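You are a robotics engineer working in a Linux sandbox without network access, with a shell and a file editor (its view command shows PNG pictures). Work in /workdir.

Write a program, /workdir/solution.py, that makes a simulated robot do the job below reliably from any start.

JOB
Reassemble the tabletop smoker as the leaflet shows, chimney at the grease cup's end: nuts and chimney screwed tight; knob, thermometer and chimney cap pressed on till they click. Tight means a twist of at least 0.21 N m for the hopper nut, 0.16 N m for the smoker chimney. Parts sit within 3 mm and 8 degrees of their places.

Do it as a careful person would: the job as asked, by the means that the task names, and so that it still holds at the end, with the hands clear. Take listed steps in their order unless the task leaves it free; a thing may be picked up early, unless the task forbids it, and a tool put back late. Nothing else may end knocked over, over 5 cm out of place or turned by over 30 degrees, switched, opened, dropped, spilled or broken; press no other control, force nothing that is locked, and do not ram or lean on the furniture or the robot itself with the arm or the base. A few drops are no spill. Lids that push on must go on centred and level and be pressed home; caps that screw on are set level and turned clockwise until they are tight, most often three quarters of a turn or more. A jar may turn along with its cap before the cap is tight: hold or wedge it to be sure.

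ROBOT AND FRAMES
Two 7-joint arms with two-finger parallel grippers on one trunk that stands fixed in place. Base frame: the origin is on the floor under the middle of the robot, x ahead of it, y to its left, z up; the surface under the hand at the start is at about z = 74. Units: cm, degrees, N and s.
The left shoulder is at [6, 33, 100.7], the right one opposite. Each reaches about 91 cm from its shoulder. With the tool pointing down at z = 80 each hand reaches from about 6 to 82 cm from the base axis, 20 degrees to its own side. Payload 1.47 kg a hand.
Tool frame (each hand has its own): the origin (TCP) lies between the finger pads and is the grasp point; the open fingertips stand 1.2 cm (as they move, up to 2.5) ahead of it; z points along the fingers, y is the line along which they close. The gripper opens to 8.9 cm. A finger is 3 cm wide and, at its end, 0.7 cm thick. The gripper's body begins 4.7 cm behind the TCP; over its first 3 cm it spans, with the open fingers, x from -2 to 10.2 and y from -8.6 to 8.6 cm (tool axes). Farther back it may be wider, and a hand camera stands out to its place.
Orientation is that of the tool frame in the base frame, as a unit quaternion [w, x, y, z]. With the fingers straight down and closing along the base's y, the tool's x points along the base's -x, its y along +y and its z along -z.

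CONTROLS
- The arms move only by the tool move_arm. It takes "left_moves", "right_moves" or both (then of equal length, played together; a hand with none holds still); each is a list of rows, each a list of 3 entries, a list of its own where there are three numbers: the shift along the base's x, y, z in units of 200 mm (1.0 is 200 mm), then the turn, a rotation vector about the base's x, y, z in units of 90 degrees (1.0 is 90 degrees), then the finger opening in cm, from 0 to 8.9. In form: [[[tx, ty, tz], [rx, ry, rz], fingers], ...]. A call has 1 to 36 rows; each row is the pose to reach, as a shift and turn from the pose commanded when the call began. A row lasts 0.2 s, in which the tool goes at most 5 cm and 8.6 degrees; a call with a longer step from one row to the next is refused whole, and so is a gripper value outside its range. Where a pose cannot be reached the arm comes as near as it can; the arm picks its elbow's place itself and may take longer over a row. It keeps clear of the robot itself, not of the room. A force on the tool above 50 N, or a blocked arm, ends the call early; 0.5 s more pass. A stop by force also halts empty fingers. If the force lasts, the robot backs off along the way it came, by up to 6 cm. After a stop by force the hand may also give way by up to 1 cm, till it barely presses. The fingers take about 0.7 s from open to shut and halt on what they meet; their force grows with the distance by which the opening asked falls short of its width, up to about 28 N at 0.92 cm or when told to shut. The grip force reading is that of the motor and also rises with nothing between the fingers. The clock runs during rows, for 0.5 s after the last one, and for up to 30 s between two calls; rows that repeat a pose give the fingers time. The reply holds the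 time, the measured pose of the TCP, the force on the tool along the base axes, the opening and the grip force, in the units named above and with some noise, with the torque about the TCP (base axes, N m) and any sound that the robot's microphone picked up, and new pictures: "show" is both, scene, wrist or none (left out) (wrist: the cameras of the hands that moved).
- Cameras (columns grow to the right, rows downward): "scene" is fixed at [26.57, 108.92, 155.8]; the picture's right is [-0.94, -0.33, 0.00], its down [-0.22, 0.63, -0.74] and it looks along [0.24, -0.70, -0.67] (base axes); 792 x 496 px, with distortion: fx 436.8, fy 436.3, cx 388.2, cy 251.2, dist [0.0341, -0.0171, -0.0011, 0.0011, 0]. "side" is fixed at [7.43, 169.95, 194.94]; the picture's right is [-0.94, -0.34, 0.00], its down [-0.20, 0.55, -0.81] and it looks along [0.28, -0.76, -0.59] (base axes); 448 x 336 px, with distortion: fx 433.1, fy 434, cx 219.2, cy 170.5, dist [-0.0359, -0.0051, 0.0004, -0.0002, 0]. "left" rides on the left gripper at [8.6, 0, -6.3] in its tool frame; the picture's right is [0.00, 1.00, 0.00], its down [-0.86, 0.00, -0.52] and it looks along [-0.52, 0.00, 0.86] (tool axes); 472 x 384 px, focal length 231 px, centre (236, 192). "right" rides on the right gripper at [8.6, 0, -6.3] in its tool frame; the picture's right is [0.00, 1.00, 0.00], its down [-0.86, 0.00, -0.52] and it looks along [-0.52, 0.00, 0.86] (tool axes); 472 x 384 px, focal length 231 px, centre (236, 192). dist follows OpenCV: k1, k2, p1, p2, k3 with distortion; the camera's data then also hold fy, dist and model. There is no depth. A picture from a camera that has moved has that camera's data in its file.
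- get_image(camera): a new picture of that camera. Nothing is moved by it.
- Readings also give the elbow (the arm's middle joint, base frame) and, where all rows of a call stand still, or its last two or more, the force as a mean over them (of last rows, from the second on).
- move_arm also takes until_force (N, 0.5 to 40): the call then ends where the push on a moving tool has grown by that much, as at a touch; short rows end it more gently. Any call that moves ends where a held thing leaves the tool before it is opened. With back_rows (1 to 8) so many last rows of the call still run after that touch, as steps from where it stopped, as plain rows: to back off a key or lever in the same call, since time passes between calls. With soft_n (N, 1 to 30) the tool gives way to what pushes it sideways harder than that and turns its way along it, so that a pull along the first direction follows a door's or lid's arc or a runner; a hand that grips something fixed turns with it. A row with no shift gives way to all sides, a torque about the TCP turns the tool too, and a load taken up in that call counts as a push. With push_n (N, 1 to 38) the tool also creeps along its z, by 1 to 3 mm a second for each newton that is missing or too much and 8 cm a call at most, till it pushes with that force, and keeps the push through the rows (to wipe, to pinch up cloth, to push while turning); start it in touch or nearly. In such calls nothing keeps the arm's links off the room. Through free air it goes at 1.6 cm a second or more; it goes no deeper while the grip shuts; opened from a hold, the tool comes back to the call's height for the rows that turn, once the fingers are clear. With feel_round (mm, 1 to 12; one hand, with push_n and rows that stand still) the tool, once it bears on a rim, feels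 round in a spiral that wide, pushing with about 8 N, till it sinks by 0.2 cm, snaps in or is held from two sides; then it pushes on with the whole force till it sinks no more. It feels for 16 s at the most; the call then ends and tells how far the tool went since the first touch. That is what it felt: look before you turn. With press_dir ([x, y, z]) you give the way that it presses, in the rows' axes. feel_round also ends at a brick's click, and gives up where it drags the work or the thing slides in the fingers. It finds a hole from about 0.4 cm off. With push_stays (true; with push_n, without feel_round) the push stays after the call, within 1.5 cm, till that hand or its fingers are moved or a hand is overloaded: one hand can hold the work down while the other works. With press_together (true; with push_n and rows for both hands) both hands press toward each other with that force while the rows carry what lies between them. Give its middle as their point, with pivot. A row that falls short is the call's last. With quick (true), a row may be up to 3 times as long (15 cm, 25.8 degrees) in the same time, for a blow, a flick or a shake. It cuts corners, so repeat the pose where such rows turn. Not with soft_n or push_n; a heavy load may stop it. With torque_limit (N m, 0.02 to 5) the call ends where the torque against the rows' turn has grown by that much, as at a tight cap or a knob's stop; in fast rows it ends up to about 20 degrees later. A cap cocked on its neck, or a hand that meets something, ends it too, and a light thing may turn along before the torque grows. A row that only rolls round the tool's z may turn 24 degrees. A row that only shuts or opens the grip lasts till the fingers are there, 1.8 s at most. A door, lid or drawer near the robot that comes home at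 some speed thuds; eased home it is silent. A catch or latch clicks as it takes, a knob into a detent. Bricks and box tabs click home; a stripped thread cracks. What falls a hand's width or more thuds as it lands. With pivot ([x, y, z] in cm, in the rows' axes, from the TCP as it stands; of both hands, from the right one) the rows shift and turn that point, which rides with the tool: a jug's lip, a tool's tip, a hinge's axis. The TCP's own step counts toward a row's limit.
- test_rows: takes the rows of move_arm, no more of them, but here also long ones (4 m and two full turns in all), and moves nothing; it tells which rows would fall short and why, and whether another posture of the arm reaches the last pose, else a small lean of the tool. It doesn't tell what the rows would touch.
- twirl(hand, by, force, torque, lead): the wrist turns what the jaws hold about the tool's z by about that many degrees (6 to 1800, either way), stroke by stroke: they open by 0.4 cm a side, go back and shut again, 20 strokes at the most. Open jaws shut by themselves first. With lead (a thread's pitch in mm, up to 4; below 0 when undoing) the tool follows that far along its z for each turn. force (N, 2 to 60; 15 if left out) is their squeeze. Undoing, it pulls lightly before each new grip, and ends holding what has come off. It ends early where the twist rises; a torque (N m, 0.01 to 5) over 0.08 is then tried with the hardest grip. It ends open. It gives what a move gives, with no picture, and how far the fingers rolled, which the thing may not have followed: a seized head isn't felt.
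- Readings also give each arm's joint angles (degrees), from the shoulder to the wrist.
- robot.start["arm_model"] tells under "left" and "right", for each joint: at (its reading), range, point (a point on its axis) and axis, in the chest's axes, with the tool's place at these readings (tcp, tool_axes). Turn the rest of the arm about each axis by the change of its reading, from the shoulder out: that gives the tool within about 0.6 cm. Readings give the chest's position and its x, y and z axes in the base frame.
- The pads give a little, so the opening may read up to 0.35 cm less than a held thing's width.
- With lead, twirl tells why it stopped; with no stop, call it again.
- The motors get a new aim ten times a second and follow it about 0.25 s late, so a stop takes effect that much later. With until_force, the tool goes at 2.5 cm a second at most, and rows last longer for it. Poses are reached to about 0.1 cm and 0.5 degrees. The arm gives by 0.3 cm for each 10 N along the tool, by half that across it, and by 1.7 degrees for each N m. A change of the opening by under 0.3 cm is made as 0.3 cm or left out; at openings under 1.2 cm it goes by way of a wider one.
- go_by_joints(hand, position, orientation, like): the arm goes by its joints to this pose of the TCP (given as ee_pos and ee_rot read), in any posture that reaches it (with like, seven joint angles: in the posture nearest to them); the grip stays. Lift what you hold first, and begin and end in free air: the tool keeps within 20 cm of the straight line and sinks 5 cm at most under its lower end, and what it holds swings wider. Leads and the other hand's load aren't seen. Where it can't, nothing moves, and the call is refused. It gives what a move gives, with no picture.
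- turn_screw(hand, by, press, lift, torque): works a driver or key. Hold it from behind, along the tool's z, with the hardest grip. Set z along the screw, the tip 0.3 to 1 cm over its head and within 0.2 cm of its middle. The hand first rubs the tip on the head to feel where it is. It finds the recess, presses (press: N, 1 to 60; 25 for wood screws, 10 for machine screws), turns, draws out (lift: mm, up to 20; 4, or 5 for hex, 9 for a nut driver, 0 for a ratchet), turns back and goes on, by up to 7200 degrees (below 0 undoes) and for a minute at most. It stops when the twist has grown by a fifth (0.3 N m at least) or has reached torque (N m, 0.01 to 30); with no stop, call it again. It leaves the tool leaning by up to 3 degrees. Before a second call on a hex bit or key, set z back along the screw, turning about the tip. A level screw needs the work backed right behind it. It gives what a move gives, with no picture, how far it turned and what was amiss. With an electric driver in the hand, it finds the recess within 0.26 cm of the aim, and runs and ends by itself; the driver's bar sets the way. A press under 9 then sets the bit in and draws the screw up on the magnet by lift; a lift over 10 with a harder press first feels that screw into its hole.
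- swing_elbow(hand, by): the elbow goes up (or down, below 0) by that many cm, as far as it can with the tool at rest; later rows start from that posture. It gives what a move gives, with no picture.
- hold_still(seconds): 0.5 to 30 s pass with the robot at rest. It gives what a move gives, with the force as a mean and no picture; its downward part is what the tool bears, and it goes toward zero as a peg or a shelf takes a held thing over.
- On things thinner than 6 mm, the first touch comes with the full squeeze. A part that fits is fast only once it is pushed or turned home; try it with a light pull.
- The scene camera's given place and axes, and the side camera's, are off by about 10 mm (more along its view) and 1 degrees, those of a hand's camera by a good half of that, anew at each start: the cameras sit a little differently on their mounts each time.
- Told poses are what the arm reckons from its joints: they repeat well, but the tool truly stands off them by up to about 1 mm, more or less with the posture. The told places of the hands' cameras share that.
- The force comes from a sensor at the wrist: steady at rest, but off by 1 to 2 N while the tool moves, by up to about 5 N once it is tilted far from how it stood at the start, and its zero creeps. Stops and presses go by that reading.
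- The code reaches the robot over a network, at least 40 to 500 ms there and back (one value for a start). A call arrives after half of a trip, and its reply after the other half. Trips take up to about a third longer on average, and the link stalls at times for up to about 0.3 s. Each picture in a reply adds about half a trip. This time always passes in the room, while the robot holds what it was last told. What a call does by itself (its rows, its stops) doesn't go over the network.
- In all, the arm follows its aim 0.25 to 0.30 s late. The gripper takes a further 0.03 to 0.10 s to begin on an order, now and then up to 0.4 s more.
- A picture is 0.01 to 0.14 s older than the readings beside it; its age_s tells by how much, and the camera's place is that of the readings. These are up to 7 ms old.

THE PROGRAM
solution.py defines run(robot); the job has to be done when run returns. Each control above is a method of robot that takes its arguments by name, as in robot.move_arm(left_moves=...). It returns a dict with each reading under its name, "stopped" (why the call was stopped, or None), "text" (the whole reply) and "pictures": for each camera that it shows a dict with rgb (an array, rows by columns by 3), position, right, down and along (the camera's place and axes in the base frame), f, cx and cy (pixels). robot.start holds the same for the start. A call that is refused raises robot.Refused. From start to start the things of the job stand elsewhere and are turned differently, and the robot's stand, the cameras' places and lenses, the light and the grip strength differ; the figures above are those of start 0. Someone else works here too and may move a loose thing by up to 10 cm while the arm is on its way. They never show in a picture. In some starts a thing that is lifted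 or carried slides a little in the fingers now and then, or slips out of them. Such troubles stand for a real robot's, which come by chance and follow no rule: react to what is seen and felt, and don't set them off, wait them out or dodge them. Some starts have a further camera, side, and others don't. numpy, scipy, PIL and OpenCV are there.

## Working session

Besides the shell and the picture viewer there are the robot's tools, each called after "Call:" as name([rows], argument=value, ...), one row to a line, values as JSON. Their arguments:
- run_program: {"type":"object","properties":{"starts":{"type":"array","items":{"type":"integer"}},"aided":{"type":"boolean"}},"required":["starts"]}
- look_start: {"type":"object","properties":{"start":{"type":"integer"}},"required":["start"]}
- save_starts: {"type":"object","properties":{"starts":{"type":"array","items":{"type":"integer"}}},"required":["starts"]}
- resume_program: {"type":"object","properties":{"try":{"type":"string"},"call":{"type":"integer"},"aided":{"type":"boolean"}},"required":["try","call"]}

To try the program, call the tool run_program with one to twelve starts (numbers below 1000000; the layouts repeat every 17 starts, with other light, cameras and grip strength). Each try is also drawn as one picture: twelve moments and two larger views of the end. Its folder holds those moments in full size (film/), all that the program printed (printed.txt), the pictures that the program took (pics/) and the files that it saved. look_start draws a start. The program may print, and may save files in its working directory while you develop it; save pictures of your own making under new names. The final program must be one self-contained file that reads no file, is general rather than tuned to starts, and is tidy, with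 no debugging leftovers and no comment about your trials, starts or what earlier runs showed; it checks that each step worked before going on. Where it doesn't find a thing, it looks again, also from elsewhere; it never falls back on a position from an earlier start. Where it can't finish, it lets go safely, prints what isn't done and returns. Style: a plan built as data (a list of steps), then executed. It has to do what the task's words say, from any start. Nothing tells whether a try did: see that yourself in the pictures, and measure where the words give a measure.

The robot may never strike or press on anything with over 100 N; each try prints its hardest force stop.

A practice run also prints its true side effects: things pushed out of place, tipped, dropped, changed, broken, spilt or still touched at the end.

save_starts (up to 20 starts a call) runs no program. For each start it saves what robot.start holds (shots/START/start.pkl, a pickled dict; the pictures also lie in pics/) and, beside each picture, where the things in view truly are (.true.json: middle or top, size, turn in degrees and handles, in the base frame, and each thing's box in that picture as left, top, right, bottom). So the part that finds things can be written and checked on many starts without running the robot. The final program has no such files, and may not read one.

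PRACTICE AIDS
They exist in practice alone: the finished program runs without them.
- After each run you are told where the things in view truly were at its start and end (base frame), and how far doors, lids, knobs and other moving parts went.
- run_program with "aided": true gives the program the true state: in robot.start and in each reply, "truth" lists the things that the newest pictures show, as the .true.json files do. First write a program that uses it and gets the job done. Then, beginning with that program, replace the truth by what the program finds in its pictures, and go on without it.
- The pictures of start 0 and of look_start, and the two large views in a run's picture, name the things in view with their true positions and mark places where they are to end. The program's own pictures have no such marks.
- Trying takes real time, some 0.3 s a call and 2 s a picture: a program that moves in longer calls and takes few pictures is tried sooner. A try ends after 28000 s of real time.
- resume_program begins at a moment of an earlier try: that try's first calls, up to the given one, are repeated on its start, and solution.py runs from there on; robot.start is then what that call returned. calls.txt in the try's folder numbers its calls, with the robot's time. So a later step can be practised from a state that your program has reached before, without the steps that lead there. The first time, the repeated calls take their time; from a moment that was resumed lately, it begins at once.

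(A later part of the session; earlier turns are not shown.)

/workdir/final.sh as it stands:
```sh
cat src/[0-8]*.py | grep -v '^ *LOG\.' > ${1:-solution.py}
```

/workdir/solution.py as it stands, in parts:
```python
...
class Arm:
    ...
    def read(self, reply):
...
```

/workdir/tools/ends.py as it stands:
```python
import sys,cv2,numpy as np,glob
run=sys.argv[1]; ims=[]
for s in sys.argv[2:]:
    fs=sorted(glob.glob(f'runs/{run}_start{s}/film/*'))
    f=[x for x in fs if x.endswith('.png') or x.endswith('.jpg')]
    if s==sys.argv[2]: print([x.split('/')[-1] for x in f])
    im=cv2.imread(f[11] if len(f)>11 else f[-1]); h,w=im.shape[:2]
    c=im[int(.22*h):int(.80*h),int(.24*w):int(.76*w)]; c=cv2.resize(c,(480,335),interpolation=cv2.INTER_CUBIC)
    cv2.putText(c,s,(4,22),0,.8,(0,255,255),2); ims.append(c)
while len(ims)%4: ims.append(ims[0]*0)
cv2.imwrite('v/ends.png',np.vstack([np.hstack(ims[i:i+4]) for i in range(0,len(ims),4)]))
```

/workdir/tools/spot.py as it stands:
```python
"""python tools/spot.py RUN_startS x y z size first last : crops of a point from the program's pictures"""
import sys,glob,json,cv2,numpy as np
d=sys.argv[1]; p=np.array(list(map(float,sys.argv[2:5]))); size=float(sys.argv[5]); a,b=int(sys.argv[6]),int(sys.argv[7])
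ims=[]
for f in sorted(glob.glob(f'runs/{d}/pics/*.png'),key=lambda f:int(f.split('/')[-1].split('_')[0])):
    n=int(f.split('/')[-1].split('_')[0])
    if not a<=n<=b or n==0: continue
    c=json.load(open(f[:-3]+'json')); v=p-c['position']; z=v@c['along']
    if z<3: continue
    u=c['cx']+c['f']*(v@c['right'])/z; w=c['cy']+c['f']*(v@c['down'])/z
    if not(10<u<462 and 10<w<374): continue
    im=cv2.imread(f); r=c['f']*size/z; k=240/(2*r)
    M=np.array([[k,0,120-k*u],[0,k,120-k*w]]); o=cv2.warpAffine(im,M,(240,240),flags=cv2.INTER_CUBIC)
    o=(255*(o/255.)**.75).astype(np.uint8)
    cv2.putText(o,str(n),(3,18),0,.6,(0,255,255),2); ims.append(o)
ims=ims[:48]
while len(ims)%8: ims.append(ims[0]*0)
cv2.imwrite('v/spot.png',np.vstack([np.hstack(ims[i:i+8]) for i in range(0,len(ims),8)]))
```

View /workdir/v/last.png

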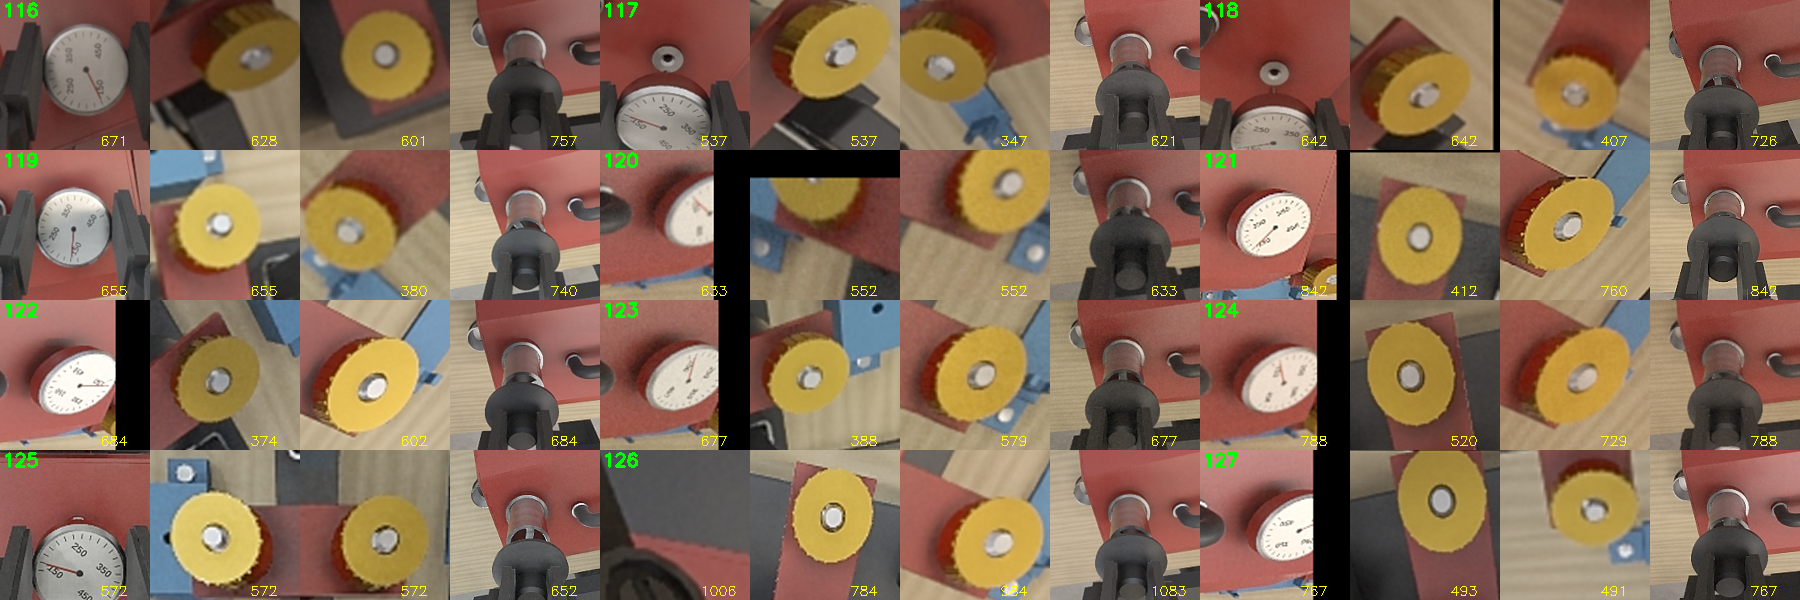

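```bash
cd /workdir && cp -r src src_028 && sh final.sh && diff runs/026_start127/solution.py solution.py; python -c "import solution; print('ok', 'LOG' in open('solution.py').read())"
```

```text
942a943,944
> # Parts that hardly stand out against their seats, and the score from which they count as seen there.
> FAINT = {"plate": 0.27}
950c952
<         self.lost = self.fallen = self.askew = self.seated = self.slid = False
---
>         self.lost = self.fallen = self.askew = self.seated = self.slid = self.swung = False
953,954c955,956
<         # that frame, and how it appeared in the tool's frame when it was gripped.
<         self.holder = self.pinch = self.grip = self.spin = self.seen = None
---
>         # that frame, and where and how clearly it appeared in the tool's frame when it was gripped.
>         self.holder = self.pinch = self.grip = self.spin = self.seen = self.clearness = None
1835c1837,1839
< ATTEMPTS = 6
---
> # By how much the twist is to exceed what is asked; where one margin does not lead to a sure reading, the next is tried.
> MARGINS = (0.06, 0.1, 0.04, 0.13, 0.02)
> ATTEMPTS = 8
2012c2016,2017
<         thing.seen, thing.slid, thing.views, thing.guesses = self.in_hand(view, thing.hold)[0], False, [], []
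---
>         thing.seen, thing.clearness = self.in_hand(view, thing.hold)
>         thing.slid, thing.swung, thing.views, thing.guesses = False, False, [], []
2034c2039,2040
<         """Look at the load, and allow for a slide or a swing in the fingers that shows clearly; gives the picture."""
---
>         """Look at the load, and allow for a slide or a swing in the fingers that shows clearly; gives the picture.
>         A load that is no longer made out has swung too far for that."""
2040c2046
<         slid = length(shift) > 0.25
---
>         slid, thing.swung = length(shift) > 0.25, edges[best] < 0.55 * thing.clearness
2068c2074,2076
<         thing.pose = spot @ thing.spin
---
>         thing.pose, thing.lost = spot @ thing.spin, thing.swung
>         if thing.lost:
>             self.relocate(thing)
2235,2237d2242
<         def look_again():
<             self.follow_slide(arm)
< 
2247,2248c2252,2255
<         for search in (look_again, feel_round if thing.kind in ROUND else touch_about, feel_round):
<             if not is_in():
---
>         if not is_in():
>             self.follow_slide(arm)
>         for search in (feel_round if thing.kind in ROUND else touch_about, feel_round):
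>             if not is_in() and not thing.swung:
2255c2262
<         for looks, least in ((0, 0.38), (1, 0.27)):
---
>         for looks, least in ((0, 0.38), (1, FAINT.get(thing.kind, 0.36))):
2284c2291
<         width, axis, margins = GRIPS[thing.kind][0].width, thing.pose[:3, 3].copy(), [0.02, 0.04, 0.06]
---
>         width, axis, margins = GRIPS[thing.kind][0].width, thing.pose[:3, 3].copy(), list(MARGINS)
2304,2305c2311,2312
<             twist = 0 if free else self.tighten(arm, thing, thread.torque + margins[-1], span + 8 - first_roll + arm.roll)
<             if twist > thread.torque + margins[0]:
---
>             twist = 0 if free else self.tighten(arm, thing, thread.torque + margins[0], span + 8 - first_roll + arm.roll)
>             if twist > thread.torque + min(MARGINS):
2308,2309c2315,2316
<             if twist > thread.torque / 2 and len(margins) > 1:
<                 margins.pop()
---
>             if twist > thread.torque / 2:
>                 margins.append(margins.pop(0))
ok False
```

Call:
run_program(starts=[128,129,130,131,132,133,134,135,136,137,138,139])

```text
start 128: the program ran to its end; ended at 1340 s after 622 calls; force stops 0; side effects: none; picture: runs/028_start128/film.png
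truly, at the start (base frame, cm): pellet auger middle [33.5, -13.5, 76.0], turned -90.0 degrees; auger motor middle [34.4, 1.3, 76.3], turned 59.0 degrees; draft fan middle [39.9, -8.1, 76.8], turned 138.0 degrees; small pellet hopper middle [51.0, -28.3, 78.5], turned -81.0 degrees; hopper guard middle [59.9, -47.4, 75.2], turned -78.0 degrees; hopper cover middle [39.3, -49.0, 75.5], turned 129.0 degrees; fire pot middle [32.2, 30.9, 75.8], turned -96.0 degrees; burn plate middle [35.9, 20.6, 76.0], turned -124.0 degrees; heat baffle middle [33.7, 43.3, 77.1], turned -91.0 degrees; small drip pan middle [50.4, 48.3, 74.9], turned -91.0 degrees; half grate middle [78.7, -25.4, 75.2], turned -95.0 degrees; half grate middle [76.6, -42.4, 75.2], turned -86.0 degrees; grease cup middle [33.2, 11.5, 76.4], turned 71.0 degrees; smoker hood middle [75.9, 57.0, 79.5], turned 116.0 degrees; control knob middle [28.2, -35.4, 74.9], turned -50.0 degrees; hopper nut middle [29.1, -28.7, 74.7], turned -58.0 degrees
truly, at the end (base frame, cm): pellet auger middle [55.1, -5.5, 79.9], turned -90.0 degrees; draft fan middle [63.3, -14.3, 83.8], turned 90.0 degrees; small pellet hopper middle [55.0, -5.5, 85.9], turned -90.0 degrees; hopper guard middle [55.1, -5.3, 88.7], turned -90.0 degrees; hopper cover middle [55.1, -5.4, 91.4], turned -90.0 degrees; fire pot middle [55.0, 14.1, 78.8], turned -106.0 degrees; burn plate middle [55.1, 14.1, 79.4], turned -128.0 degrees; heat baffle middle [55.0, 14.1, 80.1], turned 90.0 degrees; small drip pan middle [55.1, 14.0, 84.5], turned 90.0 degrees; half grate middle [55.0, 7.7, 86.8], turned -90.0 degrees; half grate middle [54.9, 20.4, 86.8], turned -90.0 degrees; grease cup middle [55.1, 30.8, 79.2], turned -158.0 degrees; smoker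 hood middle [55.2, 14.0, 92.3], turned -90.0 degrees; control knob middle [47.7, -14.3, 81.9], turned 3.0 degrees; hopper nut middle [45.8, -5.5, 89.2], turned -73.0 degrees; hopper nut middle [64.2, -5.5, 89.2], turned 30.0 degrees
The smoker is assembled.

start 129: the program ran to its end; ended at 1404 s after 661 calls; force stops 0; side effects: none; picture: runs/028_start129/film.png
truly, at the start (base frame, cm): pellet auger middle [32.6, -7.6, 75.6], turned -31.0 degrees; auger motor middle [38.4, 10.6, 76.3], turned 163.0 degrees; draft fan middle [36.8, 3.2, 76.8], turned -135.0 degrees; small pellet hopper middle [47.8, -23.7, 78.5], turned -90.0 degrees; hopper guard middle [54.8, -37.1, 75.2], turned -89.0 degrees; hopper cover middle [44.0, -36.7, 75.5], turned -93.0 degrees; fire pot middle [37.2, 37.7, 75.8], turned 65.0 degrees; burn plate middle [30.6, 29.5, 76.0], turned -4.0 degrees; heat baffle middle [34.0, 51.2, 77.1], turned -84.0 degrees; small drip pan middle [50.3, 56.2, 74.9], turned -95.0 degrees; half grate middle [74.4, -26.4, 75.2], turned -89.0 degrees; half grate middle [71.8, -46.1, 75.2], turned -133.0 degrees; grease cup middle [37.8, 20.5, 76.4], turned -114.0 degrees; smoker hood middle [78.0, 53.6, 79.5], turned 10.0 degrees; control knob middle [31.9, -42.2, 74.9], turned 60.0 degrees; hopper nut middle [32.2, -20.5, 74.7], turned -155.0 degrees
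truly, at the end (base frame, cm): pellet auger middle [55.0, -0.4, 79.9], turned 90.0 degrees; auger motor middle [55.0, -9.2, 83.3], turned 90.0 degrees; draft fan middle [63.2, -9.3, 83.8], turned -90.0 degrees; small pellet hopper middle [55.1, -0.4, 85.9], turned -90.0 degrees; hopper guard middle [55.2, -0.3, 88.7], turned -90.0 degrees; hopper cover middle [55.2, -0.3, 91.4], turned -90.0 degrees; fire pot middle [54.9, 19.1, 78.8], turned 34.0 degrees; burn plate middle [54.9, 19.0, 79.4], turned -72.0 degrees; heat baffle middle [55.0, 19.0, 80.1], turned 90.0 degrees; small drip pan middle [54.9, 19.1, 84.5], turned 90.0 degrees; half grate middle [55.0, 12.7, 86.8], turned -90.0 degrees; half grate middle [55.1, 25.4, 86.8], turned -90.0 degrees; grease cup middle [55.0, 35.8, 79.2], turned -145.0 degrees; smoker hood middle [55.0, 19.1, 92.3], turned -90.0 degrees; control knob middle [47.7, -9.3, 81.9], turned 108.0 degrees; hopper nut middle [64.2, -0.5, 89.2], turned -146.0 degrees
Trying again: the auger slipped out of the fingers.
Trying again: the auger slipped out of the fingers.
Trying again: the nut slipped out of the fingers.
Trying again: the chimney slipped out of the fingers.
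The smoker is assembled.

start 130: the program ran to its end; ended at 1475 s after 630 calls; force stops 0; side effects: none; picture: runs/028_start130/film.png
truly, at the start (base frame, cm): pellet auger middle [32.4, -9.7, 75.2], turned 70.0 degrees; auger motor middle [43.2, -0.8, 76.3], turned 93.0 degrees; draft fan middle [31.6, 4.4, 76.8], turned -104.0 degrees; small pellet hopper middle [52.8, -30.3, 78.5], turned -91.0 degrees; hopper guard middle [61.1, -54.5, 75.2], turned -68.0 degrees; hopper cover middle [46.9, -50.5, 75.5], turned -86.0 degrees; fire pot middle [39.3, 25.9, 75.8], turned 160.0 degrees; burn plate middle [37.8, 16.6, 76.0], turned 62.0 degrees; heat baffle middle [36.9, 39.5, 77.1], turned -91.0 degrees; small drip pan middle [58.0, 43.2, 74.9], turned -90.0 degrees; half grate middle [74.8, -34.8, 75.2], turned -89.0 degrees; half grate middle [80.7, -51.1, 75.2], turned -92.0 degrees; grease cup middle [39.8, 7.3, 76.4], turned -14.0 degrees; smoker hood middle [83.5, 50.5, 79.5], turned -55.0 degrees; control knob middle [43.5, -11.5, 74.9], turned 123.0 degrees; hopper nut middle [37.7, -30.0, 74.7], turned -130.0 degrees
truly, at the end (base frame, cm): pellet auger middle [60.0, -10.5, 79.9], turned 90.0 degrees; auger motor middle [60.0, -19.3, 83.3], turned 90.0 degrees; draft fan middle [68.2, -19.3, 83.8], turned -90.0 degrees; small pellet hopper middle [60.0, -10.5, 85.9], turned -90.0 degrees; hopper guard middle [60.1, -10.4, 88.7], turned -90.0 degrees; hopper cover middle [60.1, -10.5, 91.4], turned -89.0 degrees; fire pot middle [59.9, 9.1, 78.8], turned 148.0 degrees; burn plate middle [60.1, 9.1, 79.4], turned 60.0 degrees; heat baffle middle [60.0, 9.0, 80.1], turned 90.0 degrees; small drip pan middle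 [60.1, 9.2, 84.5], turned 90.0 degrees; half grate middle [59.9, 2.7, 86.8], turned -90.0 degrees; half grate middle [59.9, 15.4, 86.8], turned -90.0 degrees; grease cup middle [60.1, 25.9, 79.2], turned 145.0 degrees; smoker hood middle [60.1, 9.1, 92.3], turned -90.0 degrees; control knob middle [52.7, -19.3, 81.9], turned 133.0 degrees; hopper nut middle [50.8, -10.5, 89.2], turned -123.0 degrees
Trying again: the fingers did not close on the auger.
Trying again: the plate slipped out of the fingers.
The smoker is assembled.

start 131: the program ran to its end; ended at 1812 s after 792 calls; force stops 0; side effects: none; picture: runs/028_start131/film.png
truly, at the start (base frame, cm): pellet auger middle [43.8, 12.9, 75.2], turned -98.0 degrees; auger motor middle [53.2, 13.4, 76.3], turned -154.0 degrees; draft fan middle [53.0, 5.5, 76.8], turned -103.0 degrees; small pellet hopper middle [65.6, -21.9, 78.5], turned -90.0 degrees; hopper guard middle [74.2, -40.5, 75.2], turned -69.0 degrees; hopper cover middle [58.0, -42.0, 75.5], turned 103.0 degrees; fire pot middle [54.1, 34.7, 75.8], turned -72.0 degrees; burn plate middle [44.4, 33.2, 76.0], turned 1.0 degrees; heat baffle middle [60.7, 74.9, 77.1], turned -178.0 degrees; small drip pan middle [62.2, 54.9, 74.9], turned -94.0 degrees; half grate middle [90.1, -22.0, 75.2], turned -90.0 degrees; half grate middle [91.3, -41.1, 75.2], turned 70.0 degrees; grease cup middle [52.6, 26.7, 76.4], turned -109.0 degrees; smoker hood middle [89.1, 57.4, 79.5], turned -74.0 degrees; control knob middle [45.2, -42.4, 74.9], turned -119.0 degrees; hopper nut middle [46.0, -23.4, 74.7], turned 144.0 degrees
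truly, at the end (base frame, cm): pellet auger middle [70.0, -0.5, 79.9], turned -90.0 degrees; auger motor middle [69.9, -9.3, 83.3], turned -90.0 degrees; draft fan middle [78.2, -9.3, 83.8], turned -90.0 degrees; small pellet hopper middle [70.1, -0.5, 85.9], turned -90.0 degrees; hopper guard middle [70.1, -0.5, 88.7], turned -91.0 degrees; hopper cover middle [70.1, -0.5, 91.4], turned 90.0 degrees; fire pot middle [70.0, 18.9, 78.8], turned -106.0 degrees; burn plate middle [70.1, 19.0, 79.4], turned -53.0 degrees; heat baffle middle [70.2, 19.1, 80.1], turned 90.0 degrees; small drip pan middle [70.0, 19.3, 84.5], turned 90.0 degrees; half grate middle [70.0, 12.7, 86.8], turned -90.0 degrees; half grate middle [70.0, 25.3, 86.8], turned 90.0 degrees; grease cup middle [70.1, 35.8, 79.2], turned 154.0 degrees; smoker hood middle [70.0, 19.1, 92.3], turned -90.0 degrees; control knob middle [62.7, -9.3, 81.9], turned -27.0 degrees; hopper nut middle [79.2, -0.5, 89.2], turned 129.0 degrees
Trying again: the motor slipped out of the fingers.
Trying again: the guard slipped out of the fingers.
Trying again: the guard slipped out of the fingers.
Trying again: the cup slipped out of the fingers.
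The smoker is assembled.

start 132: the program ran to its end; ended at 1324 s after 581 calls; force stops 0; side effects: none; picture: runs/028_start132/film.png
truly, at the start (base frame, cm): pellet auger middle [26.1, -14.3, 75.7], turned 174.0 degrees; auger motor middle [25.2, 9.0, 76.3], turned -98.0 degrees; draft fan middle [23.0, 21.3, 76.8], turned 58.0 degrees; small pellet hopper middle [42.0, -23.0, 78.5], turned -90.0 degrees; hopper guard middle [54.6, -38.1, 75.2], turned -167.0 degrees; hopper cover middle [39.2, -41.0, 75.5], turned -113.0 degrees; fire pot middle [22.7, 39.1, 75.8], turned 163.0 degrees; burn plate middle [28.9, 28.9, 76.0], turned 102.0 degrees; heat baffle middle [28.6, 54.1, 77.1], turned -78.0 degrees; small drip pan middle [46.4, 58.7, 74.9], turned -95.0 degrees; half grate middle [71.3, -20.5, 75.2], turned -180.0 degrees; half grate middle [75.4, -42.2, 75.2], turned 173.0 degrees; grease cup middle [34.1, 12.9, 76.4], turned -88.0 degrees; smoker hood middle [77.9, 56.6, 79.5], turned 37.0 degrees; control knob middle [28.4, -48.3, 74.9], turned -49.0 degrees; hopper nut middle [23.8, -21.3, 74.7], turned 166.0 degrees
truly, at the end (base frame, cm): pellet auger middle [50.0, -0.4, 79.9], turned -90.0 degrees; auger motor middle [50.0, -9.2, 83.3], turned -90.0 degrees; draft fan middle [58.2, -9.2, 83.8], turned 90.0 degrees; small pellet hopper middle [50.0, -0.5, 85.9], turned -90.0 degrees; hopper guard middle [50.0, -0.5, 88.7], turned -90.0 degrees; hopper cover middle [50.1, -0.4, 91.4], turned -90.0 degrees; fire pot middle [49.9, 19.0, 78.8], turned -127.0 degrees; burn plate middle [50.0, 19.0, 79.4], turned 72.0 degrees; heat baffle middle [50.1, 18.9, 80.1], turned 90.0 degrees; small drip pan middle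 [50.1, 19.1, 84.5], turned 90.0 degrees; half grate middle [50.0, 25.3, 86.8], turned 90.0 degrees; half grate middle [50.0, 12.5, 86.8], turned -90.0 degrees; grease cup middle [50.0, 35.7, 79.2], turned 143.0 degrees; smoker hood middle [50.0, 18.8, 92.3], turned -90.0 degrees; control knob middle [42.7, -9.3, 81.9], turned 60.0 degrees; hopper nut middle [59.2, -0.5, 89.2], turned 139.0 degrees
The smoker is assembled.

start 133: the program ran to its end; ended at 1409 s after 621 calls; force stops 0; side effects: none; picture: runs/028_start133/film.png
truly, at the start (base frame, cm): pellet auger middle [27.8, -6.7, 75.2], turned -11.0 degrees; auger motor middle [29.0, 2.9, 76.3], turned -84.0 degrees; draft fan middle [25.3, 11.2, 76.8], turned 27.0 degrees; small pellet hopper middle [38.8, -34.5, 78.5], turned -92.0 degrees; hopper guard middle [49.4, -54.4, 75.2], turned -90.0 degrees; hopper cover middle [35.1, -48.4, 75.5], turned 14.0 degrees; fire pot middle [31.0, 30.6, 75.8], turned -99.0 degrees; burn plate middle [24.8, 21.8, 76.0], turned 10.0 degrees; heat baffle middle [28.1, 45.9, 77.1], turned -114.0 degrees; small drip pan middle [46.4, 45.0, 74.9], turned -82.0 degrees; half grate middle [61.0, -34.0, 75.2], turned -92.0 degrees; half grate middle [70.6, -51.8, 75.2], turned 118.0 degrees; grease cup middle [32.2, 11.5, 76.4], turned 0.0 degrees; smoker hood middle [73.9, 48.9, 79.5], turned -134.0 degrees; control knob middle [33.7, -20.8, 74.9], turned 121.0 degrees; hopper nut middle [23.8, -27.0, 74.7], turned -131.0 degrees
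truly, at the end (base frame, cm): pellet auger middle [50.0, -10.4, 79.9], turned 90.0 degrees; auger motor middle [50.0, -19.3, 83.3], turned -90.0 degrees; draft fan middle [58.2, -19.3, 83.8], turned 90.0 degrees; small pellet hopper middle [50.1, -10.5, 85.9], turned -90.0 degrees; hopper guard middle [50.2, -10.4, 88.7], turned -91.0 degrees; hopper cover middle [50.2, -10.4, 91.4], turned 90.0 degrees; fire pot middle [50.0, 9.0, 78.8], turned 150.0 degrees; burn plate middle [50.0, 9.0, 79.4], turned -19.0 degrees; heat baffle middle [49.9, 9.1, 80.1], turned 90.0 degrees; small drip pan middle [49.9, 9.1, 84.5], turned 90.0 degrees; half grate middle [50.2, 15.2, 86.8], turned -90.0 degrees; half grate middle [50.1, 2.5, 86.8], turned 90.0 degrees; grease cup middle [49.9, 25.7, 79.2], turned -30.0 degrees; smoker hood middle [50.2, 9.1, 92.3], turned -90.0 degrees; control knob middle [42.7, -19.3, 81.9], turned -174.0 degrees; hopper nut middle [59.2, -10.5, 89.2], turned -104.0 degrees
The smoker is assembled.

start 134: the program ran to its end; ended at 1829 s after 948 calls; force stops 0; side effects: none; picture: runs/028_start134/film.png
truly, at the start (base frame, cm): pellet auger middle [32.3, -19.9, 75.6], turned -133.0 degrees; auger motor middle [36.4, 18.9, 76.3], turned 64.0 degrees; draft fan middle [39.7, 2.6, 76.8], turned 171.0 degrees; small pellet hopper middle [50.1, -30.7, 78.5], turned -91.0 degrees; hopper guard middle [54.4, -47.9, 75.2], turned -87.0 degrees; hopper cover middle [38.8, -47.1, 75.5], turned 145.0 degrees; fire pot middle [37.2, 33.4, 75.8], turned 25.0 degrees; burn plate middle [39.0, -5.3, 76.0], turned 128.0 degrees; heat baffle middle [39.3, 48.9, 77.1], turned -89.0 degrees; small drip pan middle [59.0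, 54.8, 74.9], turned -90.0 degrees; half grate middle [72.6, -37.0, 75.2], turned -104.0 degrees; half grate middle [76.0, -55.4, 75.2], turned 87.0 degrees; grease cup middle [31.6, 4.5, 76.4], turned 29.0 degrees; smoker hood middle [84.4, 42.5, 79.5], turned -60.0 degrees; control knob middle [31.9, -58.1, 74.9], turned -118.0 degrees; hopper nut middle [29.1, -31.0, 74.7], turned 100.0 degrees
truly, at the end (base frame, cm): pellet auger middle [55.0, -10.5, 79.9], turned -90.0 degrees; auger motor middle [55.1, -19.3, 83.3], turned 90.0 degrees; draft fan middle [63.2, -19.4, 83.8], turned -90.0 degrees; small pellet hopper middle [55.0, -10.5, 85.9], turned -90.0 degrees; hopper guard middle [55.0, -10.5, 88.7], turned -90.0 degrees; hopper cover middle [55.0, -10.5, 91.4], turned -91.0 degrees; fire pot middle [55.0, 9.0, 78.8], turned -5.0 degrees; burn plate middle [55.1, 9.1, 79.4], turned 177.0 degrees; heat baffle middle [55.1, 8.9, 80.1], turned 90.0 degrees; small drip pan middle [55.1, 8.9, 84.5], turned 90.0 degrees; half grate middle [55.0, 2.6, 86.8], turned -90.0 degrees; half grate middle [55.0, 15.3, 86.8], turned 90.0 degrees; grease cup middle [55.0, 25.7, 79.2], turned 139.0 degrees; smoker hood middle [54.9, 9.0, 92.3], turned -90.0 degrees; control knob middle [47.7, -19.3, 81.9], turned -47.0 degrees; hopper nut middle [45.8, -10.5, 89.2], turned 108.0 degrees
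Trying again: the fingers met something on their way down to the hopper.
Trying again: the nut does not get tight.
The smoker is assembled.

start 135: the program ran to its end; ended at 2017 s after 781 calls; force stops 0; side effects: none; picture: runs/028_start135/film.png
truly, at the start (base frame, cm): pellet auger middle [43.5, -23.5, 76.0], turned -90.0 degrees; auger motor middle [43.5, -9.8, 76.3], turned -39.0 degrees; draft fan middle [40.0, 15.3, 76.8], turned -155.0 degrees; small pellet hopper middle [59.9, -38.7, 78.5], turned -89.0 degrees; hopper guard middle [67.4, -55.2, 75.2], turned -68.0 degrees; hopper cover middle [51.0, -55.5, 75.5], turned -171.0 degrees; fire pot middle [48.6, 22.1, 75.8], turned 24.0 degrees; burn plate middle [39.1, 3.7, 76.0], turned 169.0 degrees; heat baffle middle [43.8, 36.0, 77.1], turned -91.0 degrees; small drip pan middle [60.0, 41.0, 74.9], turned -90.0 degrees; half grate middle [92.8, -38.1, 75.2], turned -118.0 degrees; half grate middle [86.5, -58.6, 75.2], turned 110.0 degrees; grease cup middle [48.0, 12.6, 76.4], turned -42.0 degrees; smoker hood middle [87.3, 45.1, 79.5], turned 39.0 degrees; control knob middle [38.3, -61.0, 74.9], turned 37.0 degrees; hopper nut middle [42.4, -36.3, 74.7], turned -78.0 degrees
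truly, at the end (base frame, cm): pellet auger middle [65.0, -15.4, 79.9], turned -90.0 degrees; auger motor middle [65.0, -24.3, 83.3], turned -90.0 degrees; draft fan middle [73.2, -24.3, 83.8], turned -90.0 degrees; small pellet hopper middle [65.1, -15.5, 85.9], turned -90.0 degrees; hopper guard middle [65.1, -15.6, 88.7], turned -91.0 degrees; hopper cover middle [64.9, -15.4, 91.4], turned -91.0 degrees; fire pot middle [65.0, 4.1, 78.8], turned -2.0 degrees; burn plate middle [65.1, 4.1, 79.4], turned 158.0 degrees; heat baffle middle [65.1, 3.9, 80.1], turned 90.0 degrees; small drip pan middle [65.0, 3.9, 84.5], turned 90.0 degrees; half grate middle [65.1, -2.4, 86.8], turned -90.0 degrees; half grate middle [65.0, 10.4, 86.8], turned 90.0 degrees; grease cup middle [65.0, 20.7, 79.2], turned -92.0 degrees; smoker hood middle [64.9, 3.9, 92.3], turned -90.0 degrees; control knob middle [57.7, -24.3, 81.9], turned 67.0 degrees; hopper nut middle [74.2, -15.5, 89.2], turned -93.0 degrees
Trying again: the fingers met something on their way down to the thermometer.
Trying again: the fingers met something on their way down to the thermometer.
Trying again: no arm gets a hold of the thermometer.
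Trying again: the fingers met something on their way down to the thermometer.
Trying again: the fingers met something on their way down to the thermometer.
Trying again: the fingers met something on their way down to the thermometer.
Trying again: the thermometer does not click.
The smoker is assembled.

start 136: the program ran to its end; ended at 1627 s after 677 calls; force stops 0; side effects: none; picture: runs/028_start136/film.png
truly, at the start (base frame, cm): pellet auger middle [47.4, -35.0, 75.2], turned 153.0 degrees; auger motor middle [38.9, 5.6, 76.3], turned -162.0 degrees; draft fan middle [34.5, 31.6, 76.8], turned -61.0 degrees; small pellet hopper middle [55.2, -21.6, 78.5], turned -97.0 degrees; hopper guard middle [60.7, -43.6, 75.2], turned 112.0 degrees; hopper cover middle [40.2, -46.1, 75.5], turned 168.0 degrees; fire pot middle [35.1, 40.3, 75.8], turned -143.0 degrees; burn plate middle [37.4, 24.5, 76.0], turned -95.0 degrees; heat baffle middle [36.5, 51.9, 77.1], turned -176.0 degrees; small drip pan middle [53.0, 56.6, 74.9], turned -86.0 degrees; half grate middle [78.4, -22.4, 75.2], turned -89.0 degrees; half grate middle [84.3, -40.6, 75.2], turned -60.0 degrees; grease cup middle [43.5, 14.3, 76.4], turned 67.0 degrees; smoker hood middle [87.6, 59.6, 79.5], turned 59.0 degrees; control knob middle [51.9, -45.6, 74.9], turned 175.0 degrees; hopper nut middle [38.8, -26.6, 74.7], turned -100.0 degrees
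truly, at the end (base frame, cm): pellet auger middle [60.0, -0.4, 79.9], turned -90.0 degrees; auger motor middle [59.9, -9.4, 83.3], turned -90.0 degrees; draft fan middle [68.2, -9.4, 83.8], turned -90.0 degrees; small pellet hopper middle [60.0, -0.5, 85.9], turned -90.0 degrees; hopper guard middle [60.0, -0.3, 88.7], turned -90.0 degrees; hopper cover middle [60.0, -0.4, 91.4], turned -90.0 degrees; fire pot middle [60.0, 19.1, 78.8], turned -179.0 degrees; burn plate middle [60.1, 19.1, 79.4], turned -143.0 degrees; heat baffle middle [60.0, 19.1, 80.1], turned 90.0 degrees; small drip pan middle [60.1, 19.0, 84.5], turned 90.0 degrees; half grate middle [60.0, 12.7, 86.8], turned -90.0 degrees; half grate middle [59.9, 25.4, 86.8], turned -90.0 degrees; grease cup middle [60.1, 35.9, 79.2], turned -64.0 degrees; smoker hood middle [60.0, 19.1, 92.3], turned -89.0 degrees; control knob middle [52.7, -9.3, 81.9], turned -95.0 degrees; hopper nut middle [69.2, -0.5, 89.2], turned -132.0 degrees
Trying again: the guard slipped out of the fingers.
The smoker is assembled.

start 137: the program ran to its end; ended at 1474 s after 593 calls; force stops 0; side effects: none; picture: runs/028_start137/film.png
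truly, at the start (base frame, cm): pellet auger middle [30.9, 0.1, 75.2], turned 106.0 degrees; auger motor middle [38.3, 5.4, 76.3], turned -118.0 degrees; draft fan middle [28.5, -13.4, 76.8], turned -159.0 degrees; small pellet hopper middle [51.1, -27.5, 78.5], turned -89.0 degrees; hopper guard middle [61.3, -41.4, 75.2], turned 14.0 degrees; hopper cover middle [44.7, -44.9, 75.5], turned 110.0 degrees; fire pot middle [35.8, 34.6, 75.8], turned 59.0 degrees; burn plate middle [28.7, 14.3, 76.0], turned -122.0 degrees; heat baffle middle [34.8, 49.5, 77.1], turned -80.0 degrees; small drip pan middle [54.7, 49.9, 74.9], turned -98.0 degrees; half grate middle [83.8, -27.6, 75.2], turned -21.0 degrees; half grate middle [78.9, -49.7, 75.2], turned 75.0 degrees; grease cup middle [31.0, 23.8, 76.4], turned -104.0 degrees; smoker hood middle [83.0, 50.4, 79.5], turned 12.0 degrees; control knob middle [30.3, -53.4, 74.9], turned 73.0 degrees; hopper nut middle [30.7, -33.8, 74.7], turned -161.0 degrees
truly, at the end (base frame, cm): pellet auger middle [55.0, -5.4, 79.9], turned 90.0 degrees; auger motor middle [55.1, -14.3, 83.3], turned 90.0 degrees; draft fan middle [63.2, -14.3, 83.8], turned -89.0 degrees; small pellet hopper middle [55.1, -5.6, 85.9], turned -90.0 degrees; hopper guard middle [55.1, -5.6, 88.7], turned 90.0 degrees; hopper cover middle [55.2, -5.6, 91.4], turned 90.0 degrees; fire pot middle [54.9, 14.0, 78.8], turned 23.0 degrees; burn plate middle [55.0, 14.0, 79.4], turned -133.0 degrees; heat baffle middle [55.1, 13.9, 80.1], turned 90.0 degrees; small drip pan middle [55.1, 13.8, 84.5], turned 90.0 degrees; half grate middle [55.0, 7.6, 86.8], turned 90.0 degrees; half grate middle [54.9, 20.3, 86.8], turned 90.0 degrees; grease cup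 middle [55.1, 30.7, 79.2], turned 7.0 degrees; smoker hood middle [55.1, 14.0, 92.3], turned -90.0 degrees; control knob middle [47.7, -14.3, 81.9], turned 142.0 degrees; hopper nut middle [45.8, -5.5, 89.2], turned -154.0 degrees
Trying again: the baffle slipped out of the fingers.
The smoker is assembled.

start 138: the program ran to its end; ended at 2310 s after 850 calls; force stops 0; side effects: none; picture: runs/028_start138/film.png
truly, at the start (base frame, cm): pellet auger middle [46.0, -10.7, 75.6], turned 1.0 degrees; auger motor middle [49.6, -2.3, 76.3], turned 27.0 degrees; draft fan middle [44.0, -22.2, 76.8], turned -77.0 degrees; small pellet hopper middle [58.6, -21.5, 78.5], turned -94.0 degrees; hopper guard middle [65.5, -40.0, 75.2], turned 118.0 degrees; hopper cover middle [44.2, -37.9, 75.5], turned 99.0 degrees; fire pot middle [47.2, 32.9, 75.8], turned 73.0 degrees; burn plate middle [37.8, 12.7, 76.0], turned 72.0 degrees; heat baffle middle [44.8, 47.7, 77.1], turned 85.0 degrees; small drip pan middle [62.8, 55.2, 74.9], turned -79.0 degrees; half grate middle [80.9, -23.6, 75.2], turned -90.0 degrees; half grate middle [85.1, -42.6, 75.2], turned 5.0 degrees; grease cup middle [47.2, 24.2, 76.4], turned -173.0 degrees; smoker hood middle [93.1, 52.4, 79.5], turned -162.0 degrees; control knob middle [42.7, 4.8, 74.9], turned 53.0 degrees; hopper nut middle [38.4, -21.1, 74.7], turned -3.0 degrees
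truly, at the end (base frame, cm): pellet auger middle [65.0, -0.4, 79.9], turned 90.0 degrees; auger motor middle [65.0, -9.2, 83.3], turned 90.0 degrees; draft fan middle [73.2, -9.3, 83.8], turned -90.0 degrees; small pellet hopper middle [65.0, -0.5, 85.9], turned -90.0 degrees; hopper guard middle [65.1, -0.5, 88.7], turned 90.0 degrees; hopper cover middle [65.1, -0.4, 91.4], turned 90.0 degrees; fire pot middle [64.9, 19.0, 78.8], turned 46.0 degrees; burn plate middle [64.9, 19.0, 79.4], turned 61.0 degrees; heat baffle middle [65.0, 19.0, 80.1], turned -90.0 degrees; small drip pan middle [65.0, 19.0, 84.5], turned 90.0 degrees; half grate middle [65.0, 25.4, 86.8], turned -90.0 degrees; half grate middle [65.1, 12.6, 86.8], turned 90.0 degrees; grease cup middle [65.0, 35.8, 79.2], turned 157.0 degrees; smoker hood middle [64.9, 19.0, 92.3], turned -89.0 degrees; control knob middle [57.7, -9.3, 81.9], turned 63.0 degrees; hopper nut middle [74.2, -0.5, 89.2], turned -55.0 degrees
Trying again: the hood does not go into its place.
Trying again: the hood is not to be found.
Trying again: the hood is not to be found.
Trying again: the hood is not to be found.
Trying again: the fingers did not close on the cap.
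The smoker is assembled.

start 139: the program ran to its end; ended at 1797 s after 808 calls; force stops 0; side effects: none; picture: runs/028_start139/film.png
truly, at the start (base frame, cm): pellet auger middle [44.2, -19.3, 75.6], turned -20.0 degrees; auger motor middle [39.8, 9.3, 76.3], turned -150.0 degrees; draft fan middle [47.3, -7.8, 76.8], turned 153.0 degrees; small pellet hopper middle [59.9, -32.7, 78.5], turned -98.0 degrees; hopper guard middle [63.0, -48.5, 75.2], turned -79.0 degrees; hopper cover middle [46.6, -56.4, 75.5], turned -8.0 degrees; fire pot middle [46.4, 31.0, 75.8], turned -110.0 degrees; burn plate middle [42.8, 18.9, 76.0], turned 113.0 degrees; heat baffle middle [60.5, 36.3, 77.1], turned 85.0 degrees; small drip pan middle [62.8, 57.1, 74.9], turned -89.0 degrees; half grate middle [89.9, -30.9, 75.2], turned -74.0 degrees; half grate middle [84.5, -52.0, 75.2], turned -45.0 degrees; grease cup middle [50.1, 10.3, 76.4], turned 81.0 degrees; smoker hood middle [92.7, 46.8, 79.5], turned -157.0 degrees; control knob middle [41.2, -46.0, 74.9], turned -90.0 degrees; hopper nut middle [44.8, -33.9, 74.7], turned -14.0 degrees
truly, at the end (base frame, cm): pellet auger middle [65.0, -10.4, 79.9], turned 90.0 degrees; auger motor middle [64.9, -19.4, 83.3], turned -90.0 degrees; draft fan middle [73.2, -19.2, 83.8], turned -90.0 degrees; small pellet hopper middle [65.0, -10.6, 85.9], turned -90.0 degrees; hopper cover middle [65.1, -10.5, 91.4], turned 90.0 degrees; fire pot middle [65.0, 8.9, 78.8], turned -73.0 degrees; burn plate middle [65.0, 8.8, 79.4], turned 82.0 degrees; heat baffle middle [65.0, 9.0, 80.1], turned 90.0 degrees; small drip pan middle [65.1, 9.0, 84.5], turned 90.0 degrees; half grate middle [65.0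, 2.6, 86.8], turned -90.0 degrees; half grate middle [65.0, 15.4, 86.8], turned 90.0 degrees; grease cup middle [64.9, 25.8, 79.2], turned 170.0 degrees; smoker hood middle [65.1, 9.0, 92.3], turned -90.0 degrees; control knob middle [57.7, -19.3, 81.9], turned -123.0 degrees; hopper nut middle [55.8, -10.5, 89.2], turned -5.0 degrees; hopper nut middle [74.2, -10.5, 89.2], turned 122.0 degrees
Trying again: the thermometer slipped out of the fingers.
Trying again: the fingers did not close on the knob.
Trying again: the fan slipped out of the fingers.
Trying again: the fan slipped out of the fingers.
Trying again: the plate slipped out of the fingers.
Trying again: the baffle slipped out of the fingers.
The smoker is assembled.
```

```bash
cd /workdir && cmp solution.py runs/028_start139/solution.py && echo same && timeout 40 python tools/ends.py 028 128 129 130 131 132 133 134 135 136 137 138 139 >/dev/null; timeout 40 python tools/last.py 028 128 129 130 131 132 133 134 135 136 137 138 139; timeout 20 python tools/spot.py 028_start128 55 -14.3 83 7 300 700; cp v/spot.png v/s1.png; timeout 20 python tools/spot.py 028_start139 65 -10.5 88.7 7 400 640; python - <<'E'
import cv2,numpy as np
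a,b,c=cv2.imread('v/s1.png'),cv2.imread('v/spot.png'),cv2.imread('v/last.png')
cv2.imwrite('v/m2.png',np.vstack([cv2.resize(c,(1920,640)),a[:240],b[:480]]))
E
```

```text
same
```

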